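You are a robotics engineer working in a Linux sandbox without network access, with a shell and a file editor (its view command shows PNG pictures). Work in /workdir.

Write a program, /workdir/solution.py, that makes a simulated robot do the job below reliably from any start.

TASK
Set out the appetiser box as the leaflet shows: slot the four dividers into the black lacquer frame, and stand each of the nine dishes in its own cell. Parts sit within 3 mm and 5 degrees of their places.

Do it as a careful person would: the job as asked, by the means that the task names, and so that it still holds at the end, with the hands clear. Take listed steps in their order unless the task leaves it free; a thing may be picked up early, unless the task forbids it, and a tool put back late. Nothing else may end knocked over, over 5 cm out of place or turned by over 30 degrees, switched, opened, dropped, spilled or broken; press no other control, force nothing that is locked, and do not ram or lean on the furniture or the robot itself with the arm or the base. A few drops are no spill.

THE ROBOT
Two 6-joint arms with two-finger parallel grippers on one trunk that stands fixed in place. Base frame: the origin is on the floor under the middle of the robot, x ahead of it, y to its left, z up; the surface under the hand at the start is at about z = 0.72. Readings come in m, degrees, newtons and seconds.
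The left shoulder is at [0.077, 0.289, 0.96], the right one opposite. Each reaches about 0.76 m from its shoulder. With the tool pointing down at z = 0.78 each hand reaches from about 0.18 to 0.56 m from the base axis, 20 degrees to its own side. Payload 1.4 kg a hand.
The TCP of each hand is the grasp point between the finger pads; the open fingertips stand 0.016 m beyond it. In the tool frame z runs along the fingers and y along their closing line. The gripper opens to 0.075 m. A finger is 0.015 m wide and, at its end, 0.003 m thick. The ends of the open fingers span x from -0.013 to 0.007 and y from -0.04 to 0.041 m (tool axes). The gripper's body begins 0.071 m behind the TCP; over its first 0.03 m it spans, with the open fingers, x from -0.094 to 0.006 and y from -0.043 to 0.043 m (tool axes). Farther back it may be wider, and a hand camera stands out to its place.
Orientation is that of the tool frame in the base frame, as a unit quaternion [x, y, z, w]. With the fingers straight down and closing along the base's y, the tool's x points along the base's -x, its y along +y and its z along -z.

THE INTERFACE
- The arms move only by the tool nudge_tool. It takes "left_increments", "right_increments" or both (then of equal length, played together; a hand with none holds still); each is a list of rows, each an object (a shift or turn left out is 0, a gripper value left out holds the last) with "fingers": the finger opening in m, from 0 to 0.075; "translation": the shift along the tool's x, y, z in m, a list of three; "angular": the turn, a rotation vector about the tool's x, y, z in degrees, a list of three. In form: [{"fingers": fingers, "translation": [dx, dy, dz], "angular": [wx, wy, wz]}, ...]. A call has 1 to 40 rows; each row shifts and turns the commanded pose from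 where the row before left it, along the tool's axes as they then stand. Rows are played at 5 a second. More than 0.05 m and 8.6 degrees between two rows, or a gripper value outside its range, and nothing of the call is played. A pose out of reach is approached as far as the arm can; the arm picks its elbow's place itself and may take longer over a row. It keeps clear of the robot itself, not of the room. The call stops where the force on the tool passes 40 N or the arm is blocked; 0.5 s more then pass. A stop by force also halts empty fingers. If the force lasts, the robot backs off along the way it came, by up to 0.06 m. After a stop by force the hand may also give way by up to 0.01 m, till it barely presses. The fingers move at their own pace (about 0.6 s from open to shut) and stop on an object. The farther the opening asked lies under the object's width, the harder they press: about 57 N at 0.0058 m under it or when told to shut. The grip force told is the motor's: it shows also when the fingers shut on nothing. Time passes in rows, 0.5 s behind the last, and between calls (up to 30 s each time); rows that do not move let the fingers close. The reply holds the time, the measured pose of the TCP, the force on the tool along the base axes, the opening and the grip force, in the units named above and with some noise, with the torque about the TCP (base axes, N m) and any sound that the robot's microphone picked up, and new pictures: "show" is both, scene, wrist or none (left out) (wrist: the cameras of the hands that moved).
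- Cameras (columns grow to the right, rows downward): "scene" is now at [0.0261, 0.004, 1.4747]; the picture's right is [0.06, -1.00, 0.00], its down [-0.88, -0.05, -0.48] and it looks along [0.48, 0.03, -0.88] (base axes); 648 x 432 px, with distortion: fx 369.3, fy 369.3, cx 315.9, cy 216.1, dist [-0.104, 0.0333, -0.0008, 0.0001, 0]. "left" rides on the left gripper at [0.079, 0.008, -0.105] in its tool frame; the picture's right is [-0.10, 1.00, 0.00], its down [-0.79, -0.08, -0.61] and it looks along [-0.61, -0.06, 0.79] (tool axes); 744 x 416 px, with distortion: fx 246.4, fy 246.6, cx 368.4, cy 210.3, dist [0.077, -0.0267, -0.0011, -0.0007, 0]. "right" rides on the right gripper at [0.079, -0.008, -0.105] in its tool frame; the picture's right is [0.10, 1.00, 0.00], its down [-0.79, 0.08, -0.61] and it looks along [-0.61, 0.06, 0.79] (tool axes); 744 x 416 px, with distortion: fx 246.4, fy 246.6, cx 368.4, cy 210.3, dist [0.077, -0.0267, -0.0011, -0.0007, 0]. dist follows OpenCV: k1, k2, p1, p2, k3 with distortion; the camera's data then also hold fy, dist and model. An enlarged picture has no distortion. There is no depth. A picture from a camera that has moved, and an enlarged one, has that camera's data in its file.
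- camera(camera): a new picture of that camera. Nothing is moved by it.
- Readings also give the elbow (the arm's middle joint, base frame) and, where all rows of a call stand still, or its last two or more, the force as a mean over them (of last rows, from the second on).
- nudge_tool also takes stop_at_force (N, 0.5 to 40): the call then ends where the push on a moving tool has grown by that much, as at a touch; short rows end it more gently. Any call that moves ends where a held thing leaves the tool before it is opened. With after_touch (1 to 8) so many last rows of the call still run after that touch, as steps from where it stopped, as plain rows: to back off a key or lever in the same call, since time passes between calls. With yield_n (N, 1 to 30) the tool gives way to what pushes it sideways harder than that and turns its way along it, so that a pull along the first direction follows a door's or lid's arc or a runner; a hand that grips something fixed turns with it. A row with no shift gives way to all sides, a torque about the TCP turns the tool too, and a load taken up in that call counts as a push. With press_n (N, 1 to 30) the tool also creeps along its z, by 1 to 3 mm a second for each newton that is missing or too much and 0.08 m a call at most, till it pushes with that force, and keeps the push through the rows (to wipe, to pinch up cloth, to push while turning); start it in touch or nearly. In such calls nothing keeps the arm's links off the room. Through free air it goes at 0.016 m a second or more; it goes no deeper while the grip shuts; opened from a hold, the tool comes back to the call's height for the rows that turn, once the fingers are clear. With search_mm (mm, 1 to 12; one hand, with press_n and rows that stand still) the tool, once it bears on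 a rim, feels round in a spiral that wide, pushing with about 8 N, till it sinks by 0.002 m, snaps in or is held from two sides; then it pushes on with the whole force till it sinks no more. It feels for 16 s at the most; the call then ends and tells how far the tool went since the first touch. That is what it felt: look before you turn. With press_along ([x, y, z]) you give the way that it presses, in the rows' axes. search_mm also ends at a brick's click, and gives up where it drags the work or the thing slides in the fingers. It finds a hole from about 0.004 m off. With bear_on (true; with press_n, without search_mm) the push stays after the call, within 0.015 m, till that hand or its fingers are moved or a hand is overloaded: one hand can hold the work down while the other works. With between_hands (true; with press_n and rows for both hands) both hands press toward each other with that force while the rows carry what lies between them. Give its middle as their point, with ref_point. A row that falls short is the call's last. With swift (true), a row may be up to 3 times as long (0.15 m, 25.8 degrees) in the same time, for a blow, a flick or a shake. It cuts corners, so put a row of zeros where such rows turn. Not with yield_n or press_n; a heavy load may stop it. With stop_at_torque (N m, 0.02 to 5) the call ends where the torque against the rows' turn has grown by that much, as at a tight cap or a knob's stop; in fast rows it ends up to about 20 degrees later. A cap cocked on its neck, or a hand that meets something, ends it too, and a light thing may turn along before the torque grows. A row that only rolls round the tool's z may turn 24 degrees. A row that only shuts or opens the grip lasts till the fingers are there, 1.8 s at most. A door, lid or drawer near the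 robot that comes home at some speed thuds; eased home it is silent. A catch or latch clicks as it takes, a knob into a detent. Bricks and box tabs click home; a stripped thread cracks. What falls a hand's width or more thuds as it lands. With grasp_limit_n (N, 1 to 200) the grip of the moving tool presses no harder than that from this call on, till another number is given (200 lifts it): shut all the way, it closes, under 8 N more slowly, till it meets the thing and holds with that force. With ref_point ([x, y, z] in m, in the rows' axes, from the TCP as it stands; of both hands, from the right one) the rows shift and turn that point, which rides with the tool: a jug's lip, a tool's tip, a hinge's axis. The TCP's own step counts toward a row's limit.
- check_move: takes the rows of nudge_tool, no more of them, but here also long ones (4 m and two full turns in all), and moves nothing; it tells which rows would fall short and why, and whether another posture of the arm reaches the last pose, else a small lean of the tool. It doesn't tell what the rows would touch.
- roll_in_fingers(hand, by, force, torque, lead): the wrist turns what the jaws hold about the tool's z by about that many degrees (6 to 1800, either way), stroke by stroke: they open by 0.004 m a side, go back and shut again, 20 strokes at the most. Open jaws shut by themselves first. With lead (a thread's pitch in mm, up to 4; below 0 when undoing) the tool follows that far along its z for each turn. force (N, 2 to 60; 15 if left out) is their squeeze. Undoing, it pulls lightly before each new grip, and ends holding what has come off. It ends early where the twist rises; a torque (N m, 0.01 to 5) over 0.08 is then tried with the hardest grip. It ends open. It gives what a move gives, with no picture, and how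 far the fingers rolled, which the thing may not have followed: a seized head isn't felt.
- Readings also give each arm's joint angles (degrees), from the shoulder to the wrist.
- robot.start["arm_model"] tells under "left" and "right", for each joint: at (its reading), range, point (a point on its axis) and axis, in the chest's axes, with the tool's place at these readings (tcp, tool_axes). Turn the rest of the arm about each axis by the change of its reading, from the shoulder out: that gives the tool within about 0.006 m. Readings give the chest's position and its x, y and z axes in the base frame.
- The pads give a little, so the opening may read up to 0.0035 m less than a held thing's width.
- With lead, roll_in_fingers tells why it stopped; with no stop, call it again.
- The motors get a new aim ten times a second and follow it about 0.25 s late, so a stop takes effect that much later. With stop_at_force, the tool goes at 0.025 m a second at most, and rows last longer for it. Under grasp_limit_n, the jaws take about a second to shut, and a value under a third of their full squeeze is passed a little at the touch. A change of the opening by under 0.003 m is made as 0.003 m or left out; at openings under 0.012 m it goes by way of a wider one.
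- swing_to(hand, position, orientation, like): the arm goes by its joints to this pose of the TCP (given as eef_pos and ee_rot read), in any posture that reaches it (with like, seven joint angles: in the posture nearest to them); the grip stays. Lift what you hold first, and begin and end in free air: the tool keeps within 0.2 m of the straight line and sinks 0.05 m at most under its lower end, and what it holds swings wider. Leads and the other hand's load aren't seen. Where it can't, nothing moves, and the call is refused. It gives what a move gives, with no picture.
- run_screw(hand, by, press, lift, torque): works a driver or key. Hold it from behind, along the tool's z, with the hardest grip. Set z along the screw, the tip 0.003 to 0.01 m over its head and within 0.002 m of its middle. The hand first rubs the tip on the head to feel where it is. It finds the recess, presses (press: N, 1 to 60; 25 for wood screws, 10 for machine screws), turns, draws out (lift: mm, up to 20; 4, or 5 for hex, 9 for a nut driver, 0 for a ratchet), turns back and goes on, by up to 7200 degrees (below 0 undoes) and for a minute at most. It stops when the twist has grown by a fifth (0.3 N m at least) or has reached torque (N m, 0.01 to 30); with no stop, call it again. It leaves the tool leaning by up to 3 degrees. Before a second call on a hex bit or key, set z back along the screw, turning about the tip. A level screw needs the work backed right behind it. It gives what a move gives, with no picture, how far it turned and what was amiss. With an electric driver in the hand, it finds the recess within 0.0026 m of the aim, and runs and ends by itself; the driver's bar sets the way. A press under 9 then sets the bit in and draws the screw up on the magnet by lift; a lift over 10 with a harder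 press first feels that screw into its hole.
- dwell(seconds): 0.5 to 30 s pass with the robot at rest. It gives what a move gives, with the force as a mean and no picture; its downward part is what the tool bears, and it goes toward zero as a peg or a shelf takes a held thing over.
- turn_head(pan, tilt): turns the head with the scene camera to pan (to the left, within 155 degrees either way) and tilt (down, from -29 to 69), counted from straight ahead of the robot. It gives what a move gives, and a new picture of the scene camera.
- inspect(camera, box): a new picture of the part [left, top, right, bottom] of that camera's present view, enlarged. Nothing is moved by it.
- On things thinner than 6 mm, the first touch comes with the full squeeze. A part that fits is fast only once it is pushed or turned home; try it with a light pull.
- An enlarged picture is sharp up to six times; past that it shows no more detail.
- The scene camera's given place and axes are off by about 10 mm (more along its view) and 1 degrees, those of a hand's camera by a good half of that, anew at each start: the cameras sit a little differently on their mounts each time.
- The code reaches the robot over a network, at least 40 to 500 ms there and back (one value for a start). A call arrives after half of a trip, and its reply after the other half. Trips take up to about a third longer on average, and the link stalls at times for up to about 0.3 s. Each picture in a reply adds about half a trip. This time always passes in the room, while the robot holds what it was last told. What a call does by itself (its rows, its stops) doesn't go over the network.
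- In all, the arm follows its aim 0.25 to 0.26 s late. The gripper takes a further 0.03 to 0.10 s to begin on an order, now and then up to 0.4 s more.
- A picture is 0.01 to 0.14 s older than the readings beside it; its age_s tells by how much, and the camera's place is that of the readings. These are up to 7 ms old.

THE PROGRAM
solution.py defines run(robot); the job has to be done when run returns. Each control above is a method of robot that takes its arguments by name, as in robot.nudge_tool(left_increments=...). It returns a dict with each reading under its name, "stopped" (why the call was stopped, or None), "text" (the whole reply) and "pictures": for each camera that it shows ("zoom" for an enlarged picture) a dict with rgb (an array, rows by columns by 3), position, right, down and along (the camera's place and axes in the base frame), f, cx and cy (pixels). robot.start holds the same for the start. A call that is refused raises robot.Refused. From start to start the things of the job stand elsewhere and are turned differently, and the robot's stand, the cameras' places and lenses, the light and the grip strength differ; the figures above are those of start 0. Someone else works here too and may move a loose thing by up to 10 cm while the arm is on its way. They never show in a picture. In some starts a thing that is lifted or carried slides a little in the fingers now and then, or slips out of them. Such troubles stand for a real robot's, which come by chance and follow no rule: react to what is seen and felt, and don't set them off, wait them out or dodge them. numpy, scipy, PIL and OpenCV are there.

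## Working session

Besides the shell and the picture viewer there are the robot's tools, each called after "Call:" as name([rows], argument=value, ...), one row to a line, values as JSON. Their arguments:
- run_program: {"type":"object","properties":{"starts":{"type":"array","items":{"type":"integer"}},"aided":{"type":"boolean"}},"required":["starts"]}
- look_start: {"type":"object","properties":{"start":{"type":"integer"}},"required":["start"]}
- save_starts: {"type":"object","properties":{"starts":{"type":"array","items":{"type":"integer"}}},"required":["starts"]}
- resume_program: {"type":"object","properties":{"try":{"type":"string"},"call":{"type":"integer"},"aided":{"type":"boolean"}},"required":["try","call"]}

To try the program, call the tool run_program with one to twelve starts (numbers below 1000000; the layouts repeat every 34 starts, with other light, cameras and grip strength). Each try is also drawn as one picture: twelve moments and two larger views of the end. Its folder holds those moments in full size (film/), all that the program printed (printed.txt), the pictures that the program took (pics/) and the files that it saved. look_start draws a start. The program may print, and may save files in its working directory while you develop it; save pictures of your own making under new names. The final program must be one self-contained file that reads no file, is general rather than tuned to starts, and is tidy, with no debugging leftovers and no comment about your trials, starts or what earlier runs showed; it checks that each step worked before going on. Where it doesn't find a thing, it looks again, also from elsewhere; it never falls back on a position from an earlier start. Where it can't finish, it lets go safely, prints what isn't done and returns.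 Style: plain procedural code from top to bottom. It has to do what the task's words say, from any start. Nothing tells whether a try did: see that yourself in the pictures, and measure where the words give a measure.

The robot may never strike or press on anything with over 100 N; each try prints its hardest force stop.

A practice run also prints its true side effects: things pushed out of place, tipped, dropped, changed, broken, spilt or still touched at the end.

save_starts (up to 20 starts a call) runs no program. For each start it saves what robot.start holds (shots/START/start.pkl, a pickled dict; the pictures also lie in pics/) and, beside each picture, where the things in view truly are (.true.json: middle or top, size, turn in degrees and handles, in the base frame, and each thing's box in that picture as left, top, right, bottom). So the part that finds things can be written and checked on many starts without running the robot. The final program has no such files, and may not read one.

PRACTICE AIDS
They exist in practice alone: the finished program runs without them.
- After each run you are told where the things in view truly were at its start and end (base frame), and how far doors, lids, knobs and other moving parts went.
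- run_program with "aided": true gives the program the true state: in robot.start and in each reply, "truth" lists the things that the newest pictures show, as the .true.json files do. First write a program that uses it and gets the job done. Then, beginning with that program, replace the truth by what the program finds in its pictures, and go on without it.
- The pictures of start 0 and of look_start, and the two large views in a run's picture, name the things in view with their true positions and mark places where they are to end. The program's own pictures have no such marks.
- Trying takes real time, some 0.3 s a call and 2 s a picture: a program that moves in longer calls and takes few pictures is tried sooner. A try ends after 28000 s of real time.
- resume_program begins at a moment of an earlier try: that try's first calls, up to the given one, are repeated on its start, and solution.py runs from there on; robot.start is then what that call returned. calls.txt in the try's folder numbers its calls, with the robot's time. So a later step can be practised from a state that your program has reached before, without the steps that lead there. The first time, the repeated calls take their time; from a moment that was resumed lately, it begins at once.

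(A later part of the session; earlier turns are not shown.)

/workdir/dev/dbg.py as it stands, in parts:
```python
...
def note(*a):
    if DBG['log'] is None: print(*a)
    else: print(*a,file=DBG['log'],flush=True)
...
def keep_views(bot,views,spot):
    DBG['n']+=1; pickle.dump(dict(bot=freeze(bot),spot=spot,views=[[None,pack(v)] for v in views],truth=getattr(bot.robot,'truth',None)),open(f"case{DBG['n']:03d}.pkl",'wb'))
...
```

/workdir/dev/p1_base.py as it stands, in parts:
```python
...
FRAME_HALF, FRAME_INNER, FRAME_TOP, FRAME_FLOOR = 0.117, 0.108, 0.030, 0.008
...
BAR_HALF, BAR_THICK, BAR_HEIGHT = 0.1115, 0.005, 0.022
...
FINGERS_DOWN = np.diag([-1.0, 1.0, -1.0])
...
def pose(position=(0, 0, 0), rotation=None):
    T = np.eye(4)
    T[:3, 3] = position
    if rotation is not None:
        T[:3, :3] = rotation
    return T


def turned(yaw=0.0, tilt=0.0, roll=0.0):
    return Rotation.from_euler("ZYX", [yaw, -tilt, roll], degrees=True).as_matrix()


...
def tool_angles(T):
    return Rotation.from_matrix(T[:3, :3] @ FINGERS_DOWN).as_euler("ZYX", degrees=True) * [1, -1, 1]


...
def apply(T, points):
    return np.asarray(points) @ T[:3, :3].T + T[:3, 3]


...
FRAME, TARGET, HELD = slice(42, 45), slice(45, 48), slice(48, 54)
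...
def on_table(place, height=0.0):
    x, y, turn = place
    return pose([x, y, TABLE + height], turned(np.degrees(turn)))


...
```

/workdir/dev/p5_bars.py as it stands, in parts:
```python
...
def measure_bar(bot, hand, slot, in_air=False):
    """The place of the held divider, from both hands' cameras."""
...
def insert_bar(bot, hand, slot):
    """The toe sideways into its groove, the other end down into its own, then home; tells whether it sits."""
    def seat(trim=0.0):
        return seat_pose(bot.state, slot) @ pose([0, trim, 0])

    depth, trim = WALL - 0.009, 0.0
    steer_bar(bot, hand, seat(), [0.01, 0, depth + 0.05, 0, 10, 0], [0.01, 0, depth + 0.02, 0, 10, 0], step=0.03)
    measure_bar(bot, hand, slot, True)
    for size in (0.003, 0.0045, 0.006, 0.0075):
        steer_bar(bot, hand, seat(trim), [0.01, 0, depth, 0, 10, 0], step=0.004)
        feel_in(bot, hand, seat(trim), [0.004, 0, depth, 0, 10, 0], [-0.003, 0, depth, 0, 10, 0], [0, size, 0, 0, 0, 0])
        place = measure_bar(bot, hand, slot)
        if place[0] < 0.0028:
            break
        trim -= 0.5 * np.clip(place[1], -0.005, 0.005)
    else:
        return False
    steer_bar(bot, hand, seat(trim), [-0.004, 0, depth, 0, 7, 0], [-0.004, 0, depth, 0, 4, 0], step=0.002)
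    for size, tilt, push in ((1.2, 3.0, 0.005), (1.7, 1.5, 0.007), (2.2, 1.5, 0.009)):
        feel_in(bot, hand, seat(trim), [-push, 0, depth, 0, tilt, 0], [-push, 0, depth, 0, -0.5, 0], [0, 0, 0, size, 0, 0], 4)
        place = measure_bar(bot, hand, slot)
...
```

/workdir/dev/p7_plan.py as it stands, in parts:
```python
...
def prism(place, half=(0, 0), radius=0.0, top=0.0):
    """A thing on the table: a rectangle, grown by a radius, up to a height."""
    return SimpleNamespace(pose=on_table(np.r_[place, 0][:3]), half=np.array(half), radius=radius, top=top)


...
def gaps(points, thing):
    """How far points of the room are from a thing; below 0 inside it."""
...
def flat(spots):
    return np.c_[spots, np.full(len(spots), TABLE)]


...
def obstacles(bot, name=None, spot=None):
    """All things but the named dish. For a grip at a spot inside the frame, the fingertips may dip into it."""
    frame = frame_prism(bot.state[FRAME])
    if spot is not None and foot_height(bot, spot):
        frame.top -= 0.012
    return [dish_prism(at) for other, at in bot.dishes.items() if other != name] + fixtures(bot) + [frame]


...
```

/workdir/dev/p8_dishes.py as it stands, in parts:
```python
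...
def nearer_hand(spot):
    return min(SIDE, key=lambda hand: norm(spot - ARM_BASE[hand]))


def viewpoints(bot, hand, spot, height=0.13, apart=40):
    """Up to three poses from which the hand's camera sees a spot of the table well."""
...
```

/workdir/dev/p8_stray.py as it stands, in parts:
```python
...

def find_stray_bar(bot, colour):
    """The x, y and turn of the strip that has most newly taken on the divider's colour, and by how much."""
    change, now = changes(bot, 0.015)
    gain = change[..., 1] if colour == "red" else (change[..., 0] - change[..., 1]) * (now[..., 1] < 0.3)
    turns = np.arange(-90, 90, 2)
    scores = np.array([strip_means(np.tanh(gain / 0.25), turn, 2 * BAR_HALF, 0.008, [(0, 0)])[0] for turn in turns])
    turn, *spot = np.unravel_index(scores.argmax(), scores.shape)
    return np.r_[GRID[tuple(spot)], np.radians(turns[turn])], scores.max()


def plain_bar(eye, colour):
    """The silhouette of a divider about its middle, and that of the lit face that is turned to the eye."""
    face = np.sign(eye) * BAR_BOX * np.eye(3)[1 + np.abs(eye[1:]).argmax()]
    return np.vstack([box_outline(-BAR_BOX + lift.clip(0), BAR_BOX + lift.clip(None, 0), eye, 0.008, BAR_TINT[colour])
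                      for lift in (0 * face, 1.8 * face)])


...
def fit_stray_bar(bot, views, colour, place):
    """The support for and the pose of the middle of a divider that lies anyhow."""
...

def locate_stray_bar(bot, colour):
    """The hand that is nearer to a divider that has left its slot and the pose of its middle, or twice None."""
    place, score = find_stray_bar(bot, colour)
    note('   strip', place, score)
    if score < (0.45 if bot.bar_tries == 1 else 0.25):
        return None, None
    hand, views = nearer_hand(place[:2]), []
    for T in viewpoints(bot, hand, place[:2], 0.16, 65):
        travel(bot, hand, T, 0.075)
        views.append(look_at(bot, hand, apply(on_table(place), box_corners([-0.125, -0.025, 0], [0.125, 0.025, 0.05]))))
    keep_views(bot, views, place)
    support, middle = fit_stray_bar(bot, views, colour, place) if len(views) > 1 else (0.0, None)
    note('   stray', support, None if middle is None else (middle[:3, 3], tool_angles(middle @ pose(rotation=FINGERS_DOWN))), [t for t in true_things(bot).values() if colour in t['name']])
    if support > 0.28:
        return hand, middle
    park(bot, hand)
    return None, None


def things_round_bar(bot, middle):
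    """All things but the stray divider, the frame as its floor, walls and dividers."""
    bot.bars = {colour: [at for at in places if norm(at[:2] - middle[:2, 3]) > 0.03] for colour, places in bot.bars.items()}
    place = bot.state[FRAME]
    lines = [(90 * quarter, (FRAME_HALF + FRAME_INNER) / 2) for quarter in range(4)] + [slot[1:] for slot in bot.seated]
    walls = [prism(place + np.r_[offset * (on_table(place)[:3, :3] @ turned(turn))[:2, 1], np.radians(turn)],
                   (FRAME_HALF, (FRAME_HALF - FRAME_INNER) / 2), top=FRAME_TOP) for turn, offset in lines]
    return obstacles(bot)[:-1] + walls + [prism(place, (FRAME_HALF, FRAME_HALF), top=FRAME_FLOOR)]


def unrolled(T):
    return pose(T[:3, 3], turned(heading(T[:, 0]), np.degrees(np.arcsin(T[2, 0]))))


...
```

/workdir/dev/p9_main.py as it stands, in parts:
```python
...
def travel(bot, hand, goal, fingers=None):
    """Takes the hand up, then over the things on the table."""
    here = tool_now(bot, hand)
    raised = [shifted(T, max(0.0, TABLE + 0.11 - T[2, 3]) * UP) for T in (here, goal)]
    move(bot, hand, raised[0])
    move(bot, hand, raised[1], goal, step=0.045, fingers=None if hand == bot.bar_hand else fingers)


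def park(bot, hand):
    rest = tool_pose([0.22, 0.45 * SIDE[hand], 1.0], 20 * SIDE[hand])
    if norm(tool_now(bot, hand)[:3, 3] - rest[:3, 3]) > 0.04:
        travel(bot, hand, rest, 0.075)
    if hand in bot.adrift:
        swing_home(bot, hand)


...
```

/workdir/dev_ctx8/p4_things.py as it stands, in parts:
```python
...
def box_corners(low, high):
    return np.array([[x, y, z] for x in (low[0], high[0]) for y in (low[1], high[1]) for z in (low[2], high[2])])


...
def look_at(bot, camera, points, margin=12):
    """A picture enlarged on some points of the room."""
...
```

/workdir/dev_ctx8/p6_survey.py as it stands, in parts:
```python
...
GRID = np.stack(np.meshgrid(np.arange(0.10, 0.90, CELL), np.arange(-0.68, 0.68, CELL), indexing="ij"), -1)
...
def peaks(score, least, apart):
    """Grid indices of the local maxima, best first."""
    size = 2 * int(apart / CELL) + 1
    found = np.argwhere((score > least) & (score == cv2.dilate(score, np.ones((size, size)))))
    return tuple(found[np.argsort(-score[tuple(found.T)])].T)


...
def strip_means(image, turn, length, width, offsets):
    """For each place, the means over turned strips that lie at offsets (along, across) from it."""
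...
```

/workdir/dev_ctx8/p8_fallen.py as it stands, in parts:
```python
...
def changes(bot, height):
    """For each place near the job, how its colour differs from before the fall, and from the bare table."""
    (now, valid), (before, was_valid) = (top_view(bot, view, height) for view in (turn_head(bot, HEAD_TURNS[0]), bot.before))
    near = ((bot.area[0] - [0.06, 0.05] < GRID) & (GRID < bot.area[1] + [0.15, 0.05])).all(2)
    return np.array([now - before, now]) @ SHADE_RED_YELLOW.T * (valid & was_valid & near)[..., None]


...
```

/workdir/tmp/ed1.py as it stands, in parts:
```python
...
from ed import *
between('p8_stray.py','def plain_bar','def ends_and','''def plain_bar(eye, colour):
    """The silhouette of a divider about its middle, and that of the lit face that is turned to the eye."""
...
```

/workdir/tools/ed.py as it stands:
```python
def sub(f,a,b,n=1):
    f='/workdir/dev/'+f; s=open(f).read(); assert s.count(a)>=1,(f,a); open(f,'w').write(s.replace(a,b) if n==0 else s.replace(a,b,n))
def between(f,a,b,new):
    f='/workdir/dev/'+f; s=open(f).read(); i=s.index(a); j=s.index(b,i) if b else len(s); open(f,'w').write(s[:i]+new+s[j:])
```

```bash
cd /workdir && python3 - <<'E'
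import sys; sys.path.insert(0,'tools')
from ed import *
between('p8_stray.py','def find_stray_bar(','def plain_bar','''def frame_strip(bot, turn, offset, half):
    """A wall or a seated divider, as a thing on the table."""
    middle = apply(on_table(bot.state[FRAME]), offset * turned(turn)[:, 1])
    return prism(np.r_[middle[:2], bot.state[FRAME][2] + np.radians(turn)], (FRAME_HALF, half), top=FRAME_TOP)


def find_stray_bars(bot, colour, least):
    """The x, y and turn of up to three strips that have newly taken on a divider's colour, the clearest first."""
    change, now = changes(bot, 0.015)
    gain = change[..., 1] if colour == "red" else (change[..., 0] - change[..., 1]) * (now[..., 1] < 0.3)
    for _, turn, offset in [slot for slot in bot.seated if slot[0] == colour]:
        gain *= gaps(flat(GRID.reshape(-1, 2)), frame_strip(bot, turn, offset, 0.014)).reshape(gain.shape) > 0
    turns, places = np.arange(-90, 90, 2), []
    scores = np.array([strip_means(np.tanh(gain / 0.25), turn, 2 * BAR_HALF, 0.008, [(0, 0)])[0] for turn in turns])
    for spot in zip(*peaks(scores.max(0), least, 0.03)):
        if all(abs(apply(inv(on_table(place)), np.r_[GRID[spot], 0])[1]) > 0.035 for place in places):
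            places.append(np.r_[GRID[spot], np.radians(turns[scores[:, spot[0], spot[1]].argmax()])])
            note('   strip', places[-1], scores.max(0)[spot])
    return places[:3]


''')
between('p8_stray.py','def locate_stray_bar(','def unrolled','''def locate_stray_bar(bot, colour):
    """The hand that is nearer to a divider that has left its slot and the pose of its middle, or twice None."""
    found = [(0.33, None, None)]
    for place in find_stray_bars(bot, colour, 0.45 if bot.bar_tries == 1 else 0.25):
        hand, views = nearer_hand(place[:2]), []
        for T in viewpoints(bot, hand, place[:2], 0.16, 65):
            travel(bot, hand, T, 0.075)
            views.append(look_at(bot, hand, apply(on_table(place), box_corners([-0.125, -0.025, 0], [0.125, 0.025, 0.05]))))
        keep_views(bot, views, place)
        support, middle = fit_stray_bar(bot, views, colour, place) if len(views) > 1 else (0.0, None)
        note('   stray', support, None if middle is None else (middle[:3, 3], tool_angles(middle @ pose(rotation=FINGERS_DOWN))))
        if support > 0.42:
            return hand, middle
        found.append((support, hand, middle))
        park(bot, hand)
    return max(found, key=lambda option: option[0])[1:]


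def things_round_bar(bot, middle):
    """All things but the stray divider, the frame as its floor, walls and dividers."""
    bot.bars = {colour: [at for at in places if norm(at[:2] - middle[:2, 3]) > 0.03] for colour, places in bot.bars.items()}
    walls = [frame_strip(bot, 90 * quarter, FRAME_HALF - 0.0045, 0.0045) for quarter in range(4)]
    dividers = [frame_strip(bot, turn, offset, BAR_THICK / 2) for _, turn, offset in bot.seated]
    return obstacles(bot)[:-1] + walls + dividers + [prism(bot.state[FRAME], (FRAME_HALF, FRAME_HALF), top=FRAME_FLOOR)]


''')
sub('p5_bars.py','for size in (0.003, 0.0045, 0.006, 0.0075):','for size, rock in ((0.003, 0), (0.0045, 0), (0.006, 4), (0.003, 4), (0.0075, 0)):')
sub('p5_bars.py','[0, size, 0, 0, 0, 0])\n        place = measure_bar(bot, hand, slot)\n        if place[0]','[0, size, 0, 0, 0, 0], rock)\n        place = measure_bar(bot, hand, slot)\n        if place[0]')
E
bash tools/mk.sh e21
```

```text
(no output)
```

Call:
run_program(starts=[206,212,214,215,216,217], aided=true)

```text
start 206: the program ran to its end; ended at 1354 s after 716 calls; force stops 0; side effects: funamori leaflet was pushed out of place; picture: runs/045_start206/film.png
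truly, at the start (base frame, m): lacquer frame middle [0.45, -0.031, 0.735], turned -86.0 degrees; red divider middle [0.39, 0.298, 0.735], turned 0.0 degrees; pale divider middle [0.39, 0.246, 0.735], turned 0.0 degrees; red divider middle [0.39, 0.194, 0.735], turned 0.0 degrees; pale divider middle [0.39, 0.142, 0.735], turned 0.0 degrees; edamame dish middle [0.608, -0.342, 0.742], turned 167.0 degrees; tofu dish middle [0.505, -0.355, 0.742], turned 154.0 degrees; pumpkin dish middle [0.486, -0.21, 0.742], turned 71.0 degrees; black bean dish middle [0.386, -0.283, 0.742], turned 103.0 degrees; radish dish middle [0.342, -0.37, 0.742], turned 106.0 degrees; roe dish middle [0.247, -0.154, 0.742], turned 110.0 degrees; omelette dish middle [0.231, -0.393, 0.742], turned 145.0 degrees; cucumber dish middle [0.257, -0.299, 0.742], turned -105.0 degrees; plum dish middle [0.336, -0.498, 0.742], turned -51.0 degrees
truly, at the end (base frame, m): lacquer frame middle [0.426, -0.041, 0.735], turned -92.0 degrees; red divider middle [0.391, -0.039, 0.75], turned -93.0 degrees; pale divider middle [0.425, -0.078, 0.744], turned -2.0 degrees; red divider middle [0.463, -0.043, 0.739], turned 88.0 degrees; pale divider middle [0.401, 0.082, 0.731], turned -1.0 degrees; edamame dish middle [0.608, -0.342, 0.742], turned 167.0 degrees; tofu dish middle [0.505, -0.355, 0.742], turned 154.0 degrees; pumpkin dish middle [0.486, -0.21, 0.742], turned 71.0 degrees; black bean dish middle [0.386, -0.283, 0.742], turned 103.0 degrees; radish dish middle [0.342, -0.37, 0.742], turned 106.0 degrees; roe dish middle [0.247, -0.154, 0.742], turned 110.0 degrees; omelette dish middle [0.231, -0.393, 0.742], turned 145.0 degrees; cucumber dish middle [0.257, -0.299, 0.742], turned -105.0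 degrees; plum dish middle [0.336, -0.498, 0.742], turned -51.0 degrees; sushi boat leaflet middle [0.377, 0.798, 0.873], turned 180.0 degrees
Setback: drop 0 0.63
Setback: drop 1 0.16
Setback: drop 2 0.50
Setback: stopped in row 8 (left hand): the arm was blocked; the commanded pose 
Setback: stopped in row 8 (left hand): the arm was blocked; the commanded pose 
Setback: the left hand fell short of its goal
Setback: the left hand fell short of its goal
Setback: no pale divider is to be seen in the rack
Setback: the frame is not where it was
Setback: the frame is not where it was
Setback: the frame is not where it was
Setback: the frame is not where it was
Setback: the frame is not where it was
Setback: the frame is not where it was
Setback: the frame is not where it was
Not done: a pale divider, the edamame dish, the tofu dish, the pumpkin dish, the

start 212: the program ran to its end; ended at 1704 s after 1062 calls; force stops 0; side effects: none; picture: runs/045_start212/film.png
truly, at the start (base frame, m): lacquer frame middle [0.619, 0.015, 0.735], turned -97.0 degrees; red divider middle [0.54, 0.348, 0.735], turned 0.0 degrees; pale divider middle [0.54, 0.296, 0.735], turned 0.0 degrees; red divider middle [0.54, 0.244, 0.735], turned 0.0 degrees; pale divider middle [0.54, 0.192, 0.735], turned 0.0 degrees; edamame dish middle [0.428, -0.224, 0.742], turned -77.0 degrees; tofu dish middle [0.559, -0.346, 0.742], turned -109.0 degrees; pumpkin dish middle [0.39, -0.046, 0.742], turned -87.0 degrees; black bean dish middle [0.679, -0.183, 0.742], turned 135.0 degrees; radish dish middle [0.456, -0.432, 0.742], turned -44.0 degrees; roe dish middle [0.783, -0.203, 0.742], turned 144.0 degrees; omelette dish middle [0.657, -0.342, 0.742], turned -178.0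 degrees; cucumber dish middle [0.358, -0.132, 0.742], turned -113.0 degrees; plum dish middle [0.747, -0.386, 0.742], turned 47.0 degrees
truly, at the end (base frame, m): lacquer frame middle [0.427, -0.032, 0.735], turned -90.0 degrees; red divider middle [0.391, -0.033, 0.739], turned -90.0 degrees; pale divider middle [0.54, 0.296, 0.735], turned 0.0 degrees; red divider middle [0.464, -0.033, 0.739], turned 90.0 degrees; pale divider middle [0.505, 0.1, 0.722], turned -1.0 degrees; edamame dish middle [0.428, -0.224, 0.742], turned -77.0 degrees; tofu dish middle [0.559, -0.346, 0.742], turned -109.0 degrees; pumpkin dish middle [0.52, -0.222, 0.742], turned -114.0 degrees; black bean dish middle [0.679, -0.183, 0.742], turned 135.0 degrees; radish dish middle [0.456, -0.432, 0.742], turned -44.0 degrees; roe dish middle [0.783, -0.203, 0.742], turned 144.0 degrees; omelette dish middle [0.657, -0.342, 0.742], turned -178.0 degrees; cucumber dish middle [0.383, -0.3, 0.742], turned -142.0 degrees; plum dish middle [0.747, -0.386, 0.742], turned 47.0 degrees
Setback: drop 0 0.49
Setback: drop 1 0.74
Setback: drop 2 0.51
Setback: there is no room to grip the fallen divider
Setback: there is no room to grip the fallen divider
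Setback: there is no room to grip the fallen divider
Setback: the pale divider is not where it was
Setback: the pale divider is not where it was
Setback: the pale divider is not where it was
Setback: the pale divider is not where it was
Setback: there is no room to grip the fallen divider
Setback: there is no room to grip the fallen divider
Setback: the pale divider is not where it was
Setback: there is no room to grip the fallen divider
Setback: there is no room to grip the fallen divider
Not done: a pale divider, a pale divider, the edamame dish, the tofu dish, the p

start 214: the program ran to its end; ended at 940 s after 490 calls; force stops 0; side effects: none; picture: runs/045_start214/film.png
truly, at the start (base frame, m): lacquer frame middle [0.491, 0.019, 0.735], turned -98.0 degrees; red divider middle [0.39, 0.348, 0.735], turned 0.0 degrees; pale divider middle [0.39, 0.296, 0.735], turned 0.0 degrees; red divider middle [0.39, 0.244, 0.735], turned 0.0 degrees; pale divider middle [0.39, 0.192, 0.735], turned 0.0 degrees; edamame dish middle [0.343, -0.28, 0.742], turned -52.0 degrees; tofu dish middle [0.223, -0.144, 0.742], turned -98.0 degrees; pumpkin dish middle [0.245, -0.24, 0.742], turned 69.0 degrees; black bean dish middle [0.431, -0.299, 0.742], turned 168.0 degrees; radish dish middle [0.363, -0.404, 0.742], turned -48.0 degrees; roe dish middle [0.541, -0.373, 0.742], turned 125.0 degrees; omelette dish middle [0.233, -0.379, 0.742], turned -63.0 degrees; cucumber dish middle [0.277, 0.058, 0.742], turned 137.0 degrees; plum dish middle [0.434, -0.166, 0.742], turned -101.0 degrees
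truly, at the end (base frame, m): lacquer frame middle [0.388, 0.001, 0.735], turned -89.0 degrees; red divider middle [0.351, 0.0, 0.739], turned 91.0 degrees; pale divider middle [0.388, 0.038, 0.739], turned 1.0 degrees; red divider middle [0.425, 0.001, 0.739], turned -89.0 degrees; pale divider middle [0.389, -0.036, 0.739], turned -179.0 degrees; edamame dish middle [0.343, -0.28, 0.742], turned -52.0 degrees; tofu dish middle [0.223, -0.144, 0.742], turned -98.0 degrees; pumpkin dish middle [0.245, -0.24, 0.742], turned 69.0 degrees; black bean dish middle [0.431, -0.299, 0.742], turned 168.0 degrees; radish dish middle [0.363, -0.404, 0.742], turned -48.0 degrees; roe dish middle [0.541, -0.373, 0.742], turned 125.0 degrees; omelette dish middle [0.233, -0.379, 0.742], turned -63.0 degrees; cucumber dish middle [0.362, 0.426, 0.742], turned -152.0 degrees; plum dish middle [0.434, -0.166, 0.742], turned -101.0 degrees; sushi boat leaflet middle [0.38, 0.791, 0.873], turned 180.0 degrees; lantern leaflet middle [0.33, -0.811, 0.873], turned 0.0 degrees
Setback: drop 0 0.10
Setback: drop 1 0.87
Setback: drop 2 0.10
Setback: drop 3 0.45
The four dividers are in and the nine dishes stand in their cells.

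start 215: the program ran to its end; ended at 2035 s after 1259 calls; force stops 0; side effects: none; picture: runs/045_start215/film.png
truly, at the start (base frame, m): lacquer frame middle [0.519, 0.149, 0.735], turned 88.0 degrees; red divider middle [0.44, 0.448, 0.735], turned 0.0 degrees; pale divider middle [0.44, 0.396, 0.735], turned 0.0 degrees; red divider middle [0.44, 0.344, 0.735], turned 0.0 degrees; pale divider middle [0.44, 0.292, 0.735], turned 0.0 degrees; edamame dish middle [0.624, -0.078, 0.742], turned 31.0 degrees; tofu dish middle [0.635, -0.277, 0.742], turned 167.0 degrees; pumpkin dish middle [0.543, -0.183, 0.742], turned 67.0 degrees; black bean dish middle [0.351, -0.199, 0.742], turned -166.0 degrees; radish dish middle [0.349, -0.053, 0.742], turned -108.0 degrees; roe dish middle [0.449, -0.095, 0.742], turned -42.0 degrees; omelette dish middle [0.454, -0.347, 0.742], turned -59.0 degrees; cucumber dish middle [0.28, 0.038, 0.742], turned 157.0 degrees; plum dish middle [0.343, -0.302, 0.742], turned -150.0 degrees; lantern leaflet middle [0.38, -0.711, 0.873], turned 0.0 degrees
truly, at the end (base frame, m): lacquer frame middle [0.385, -0.027, 0.735], turned 89.0 degrees; red divider middle [0.348, -0.026, 0.739], turned -91.0 degrees; pale divider middle [0.384, -0.064, 0.739], turned -1.0 degrees; red divider middle [0.422, -0.028, 0.739], turned -91.0 degrees; pale divider middle [0.423, 0.177, 0.731], turned -1.0 degrees; edamame dish middle [0.624, -0.078, 0.742], turned 31.0 degrees; tofu dish middle [0.635, -0.277, 0.742], turned 167.0 degrees; pumpkin dish middle [0.543, -0.183, 0.742], turned 67.0 degrees; black bean dish middle [0.351, -0.199, 0.742], turned -166.0 degrees; radish dish middle [0.44, -0.221,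 0.742], turned -129.0 degrees; roe dish middle [0.522, -0.279, 0.742], turned -68.0 degrees; omelette dish middle [0.454, -0.347, 0.742], turned -59.0 degrees; cucumber dish middle [0.285, 0.527, 0.742], turned -104.0 degrees; plum dish middle [0.343, -0.302, 0.742], turned -150.0 degrees; lantern leaflet middle [0.38, -0.711, 0.873], turned 0.0 degrees
Setback: the radish dish has gone from under the hand
Setback: drop 0 0.97
Setback: drop 1 0.10
Setback: drop 2 0.46
Setback: no pale divider is to be seen in the rack
Setback: there is no room to grip the fallen divider
Setback: no pale divider is to be seen in the rack
Setback: no pale divider is to be seen in the rack
Setback: no pale divider is to be seen in the rack
Setback: no pale divider is to be seen in the rack
Setback: no pale divider is to be seen in the rack
Setback: no pale divider is to be seen in the rack
Setback: no pale divider is to be seen in the rack
Setback: no pale divider is to be seen in the rack
Setback: no pale divider is to be seen in the rack
Not done: a pale divider, the edamame dish, the tofu dish, the pumpkin dish, the

start 216: the program ran to its end; ended at 817 s after 494 calls; force stops 0; side effects: none; picture: runs/045_start216/film.png
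truly, at the start (base frame, m): lacquer frame middle [0.535, -0.024, 0.735], turned 36.0 degrees; red divider middle [0.44, 0.348, 0.735], turned 0.0 degrees; pale divider middle [0.44, 0.296, 0.735], turned 0.0 degrees; red divider middle [0.44, 0.244, 0.735], turned 0.0 degrees; pale divider middle [0.44, 0.192, 0.735], turned 0.0 degrees; edamame dish middle [0.467, -0.302, 0.742], turned 63.0 degrees; tofu dish middle [0.265, -0.286, 0.742], turned -68.0 degrees; pumpkin dish middle [0.368, -0.309, 0.742], turned -122.0 degrees; black bean dish middle [0.616, -0.298, 0.742], turned 140.0 degrees; radish dish middle [0.334, -0.421, 0.742], turned 131.0 degrees; roe dish middle [0.317, -0.021, 0.742], turned -7.0 degrees; omelette dish middle [0.314, -0.182, 0.742], turned 162.0 degrees; cucumber dish middle [0.259, -0.102, 0.742], turned 74.0 degrees; plum dish middle [0.504, -0.444, 0.742], turned 23.0 degrees; sushi boat leaflet middle [0.43, 0.791, 0.873], turned 180.0 degrees
truly, at the end (base frame, m): lacquer frame middle [0.437, 0.006, 0.735], turned 6.0 degrees; red divider middle [0.401, 0.002, 0.739], turned -84.0 degrees; pale divider middle [0.433, 0.043, 0.739], turned 6.0 degrees; red divider middle [0.474, 0.01, 0.739], turned -84.0 degrees; pale divider middle [0.441, -0.031, 0.739], turned 6.0 degrees; edamame dish middle [0.467, -0.302, 0.742], turned 63.0 degrees; tofu dish middle [0.265, -0.286, 0.742], turned -68.0 degrees; pumpkin dish middle [0.368, -0.309, 0.742], turned -122.0 degrees; black bean dish middle [0.616, -0.298, 0.742], turned 140.0 degrees; radish dish middle [0.334, -0.421, 0.742], turned 131.0 degrees; roe dish middle [0.416, -0.224, 0.742], turned -34.0 degrees; omelette dish middle [0.314, -0.182, 0.742], turned 162.0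 degrees; cucumber dish middle [0.259, -0.102, 0.742], turned 74.0 degrees; plum dish middle [0.504, -0.444, 0.742], turned 23.0 degrees; lantern leaflet middle [0.38, -0.811, 0.873], turned 0.0 degrees; sushi boat leaflet middle [0.43, 0.791, 0.873], turned 180.0 degrees
Setback: the roe dish has gone from under the hand
Setback: drop 0 0.69
Setback: drop 1 0.16
Setback: drop 2 0.48
Setback: the divider is not in the fingers
Setback: drop 3 0.35
The four dividers are in and the nine dishes stand in their cells.

start 217: the program ran to its end; ended at 1832 s after 1047 calls; force stops 0; side effects: none; picture: runs/045_start217/film.png
truly, at the start (base frame, m): lacquer frame middle [0.557, 0.115, 0.735], turned -97.0 degrees; red divider middle [0.54, 0.448, 0.735], turned 0.0 degrees; pale divider middle [0.54, 0.396, 0.735], turned 0.0 degrees; red divider middle [0.54, 0.344, 0.735], turned 0.0 degrees; pale divider middle [0.54, 0.292, 0.735], turned 0.0 degrees; edamame dish middle [0.461, -0.235, 0.742], turned 23.0 degrees; tofu dish middle [0.641, -0.129, 0.742], turned -95.0 degrees; pumpkin dish middle [0.568, -0.107, 0.742], turned -92.0 degrees; black bean dish middle [0.39, -0.084, 0.742], turned -120.0 degrees; radish dish middle [0.535, -0.402, 0.742], turned 172.0 degrees; roe dish middle [0.47, -0.07, 0.742], turned -173.0 degrees; omelette dish middle [0.702, -0.371, 0.742], turned -53.0 degrees; cucumber dish middle [0.383, -0.321, 0.742], turned 123.0 degrees; plum dish middle [0.73, -0.122, 0.742], turned -29.0 degrees
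truly, at the end (base frame, m): lacquer frame middle [0.416, -0.014, 0.735], turned -90.0 degrees; red divider middle [0.38, -0.013, 0.739], turned -90.0 degrees; pale divider middle [0.46, 0.146, 0.731], turned -2.0 degrees; red divider middle [0.453, -0.014, 0.739], turned -90.0 degrees; pale divider middle [0.416, -0.051, 0.739], turned 0.0 degrees; edamame dish middle [0.461, -0.235, 0.742], turned 23.0 degrees; tofu dish middle [0.641, -0.129, 0.742], turned -95.0 degrees; pumpkin dish middle [0.543, -0.274, 0.742], turned -110.0 degrees; black bean dish middle [0.365, -0.214, 0.742], turned -138.0 degrees; radish dish middle [0.535, -0.402, 0.742], turned 172.0 degrees; roe dish middle [0.487, -0.334, 0.742], turned 153.0 degrees; omelette dish middle [0.702, -0.371, 0.742], turned -53.0 degrees; cucumber dish middle [0.383, -0.321, 0.742], turned 123.0 degrees; plum dish middle [0.73, -0.122, 0.742], turned -29.0 degrees; lantern leaflet middle [0.48, -0.711, 0.873], turned 0.0 degrees
Setback: drop 0 0.97
Setback: drop 1 0.10
Setback: drop 2 0.99
Setback: drop 3 0.80
Setback: no pale divider is to be seen in the rack
Setback: there is no room to grip the fallen divider
Setback: no pale divider is to be seen in the rack
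Setback: no pale divider is to be seen in the rack
Setback: no pale divider is to be seen in the rack
Setback: no pale divider is to be seen in the rack
Setback: no pale divider is to be seen in the rack
Setback: no pale divider is to be seen in the rack
Setback: no pale divider is to be seen in the rack
Setback: no pale divider is to be seen in the rack
Setback: there is no room to grip the fallen divider
Not done: a pale divider, the edamame dish, the tofu dish, the pumpkin dish, the
```

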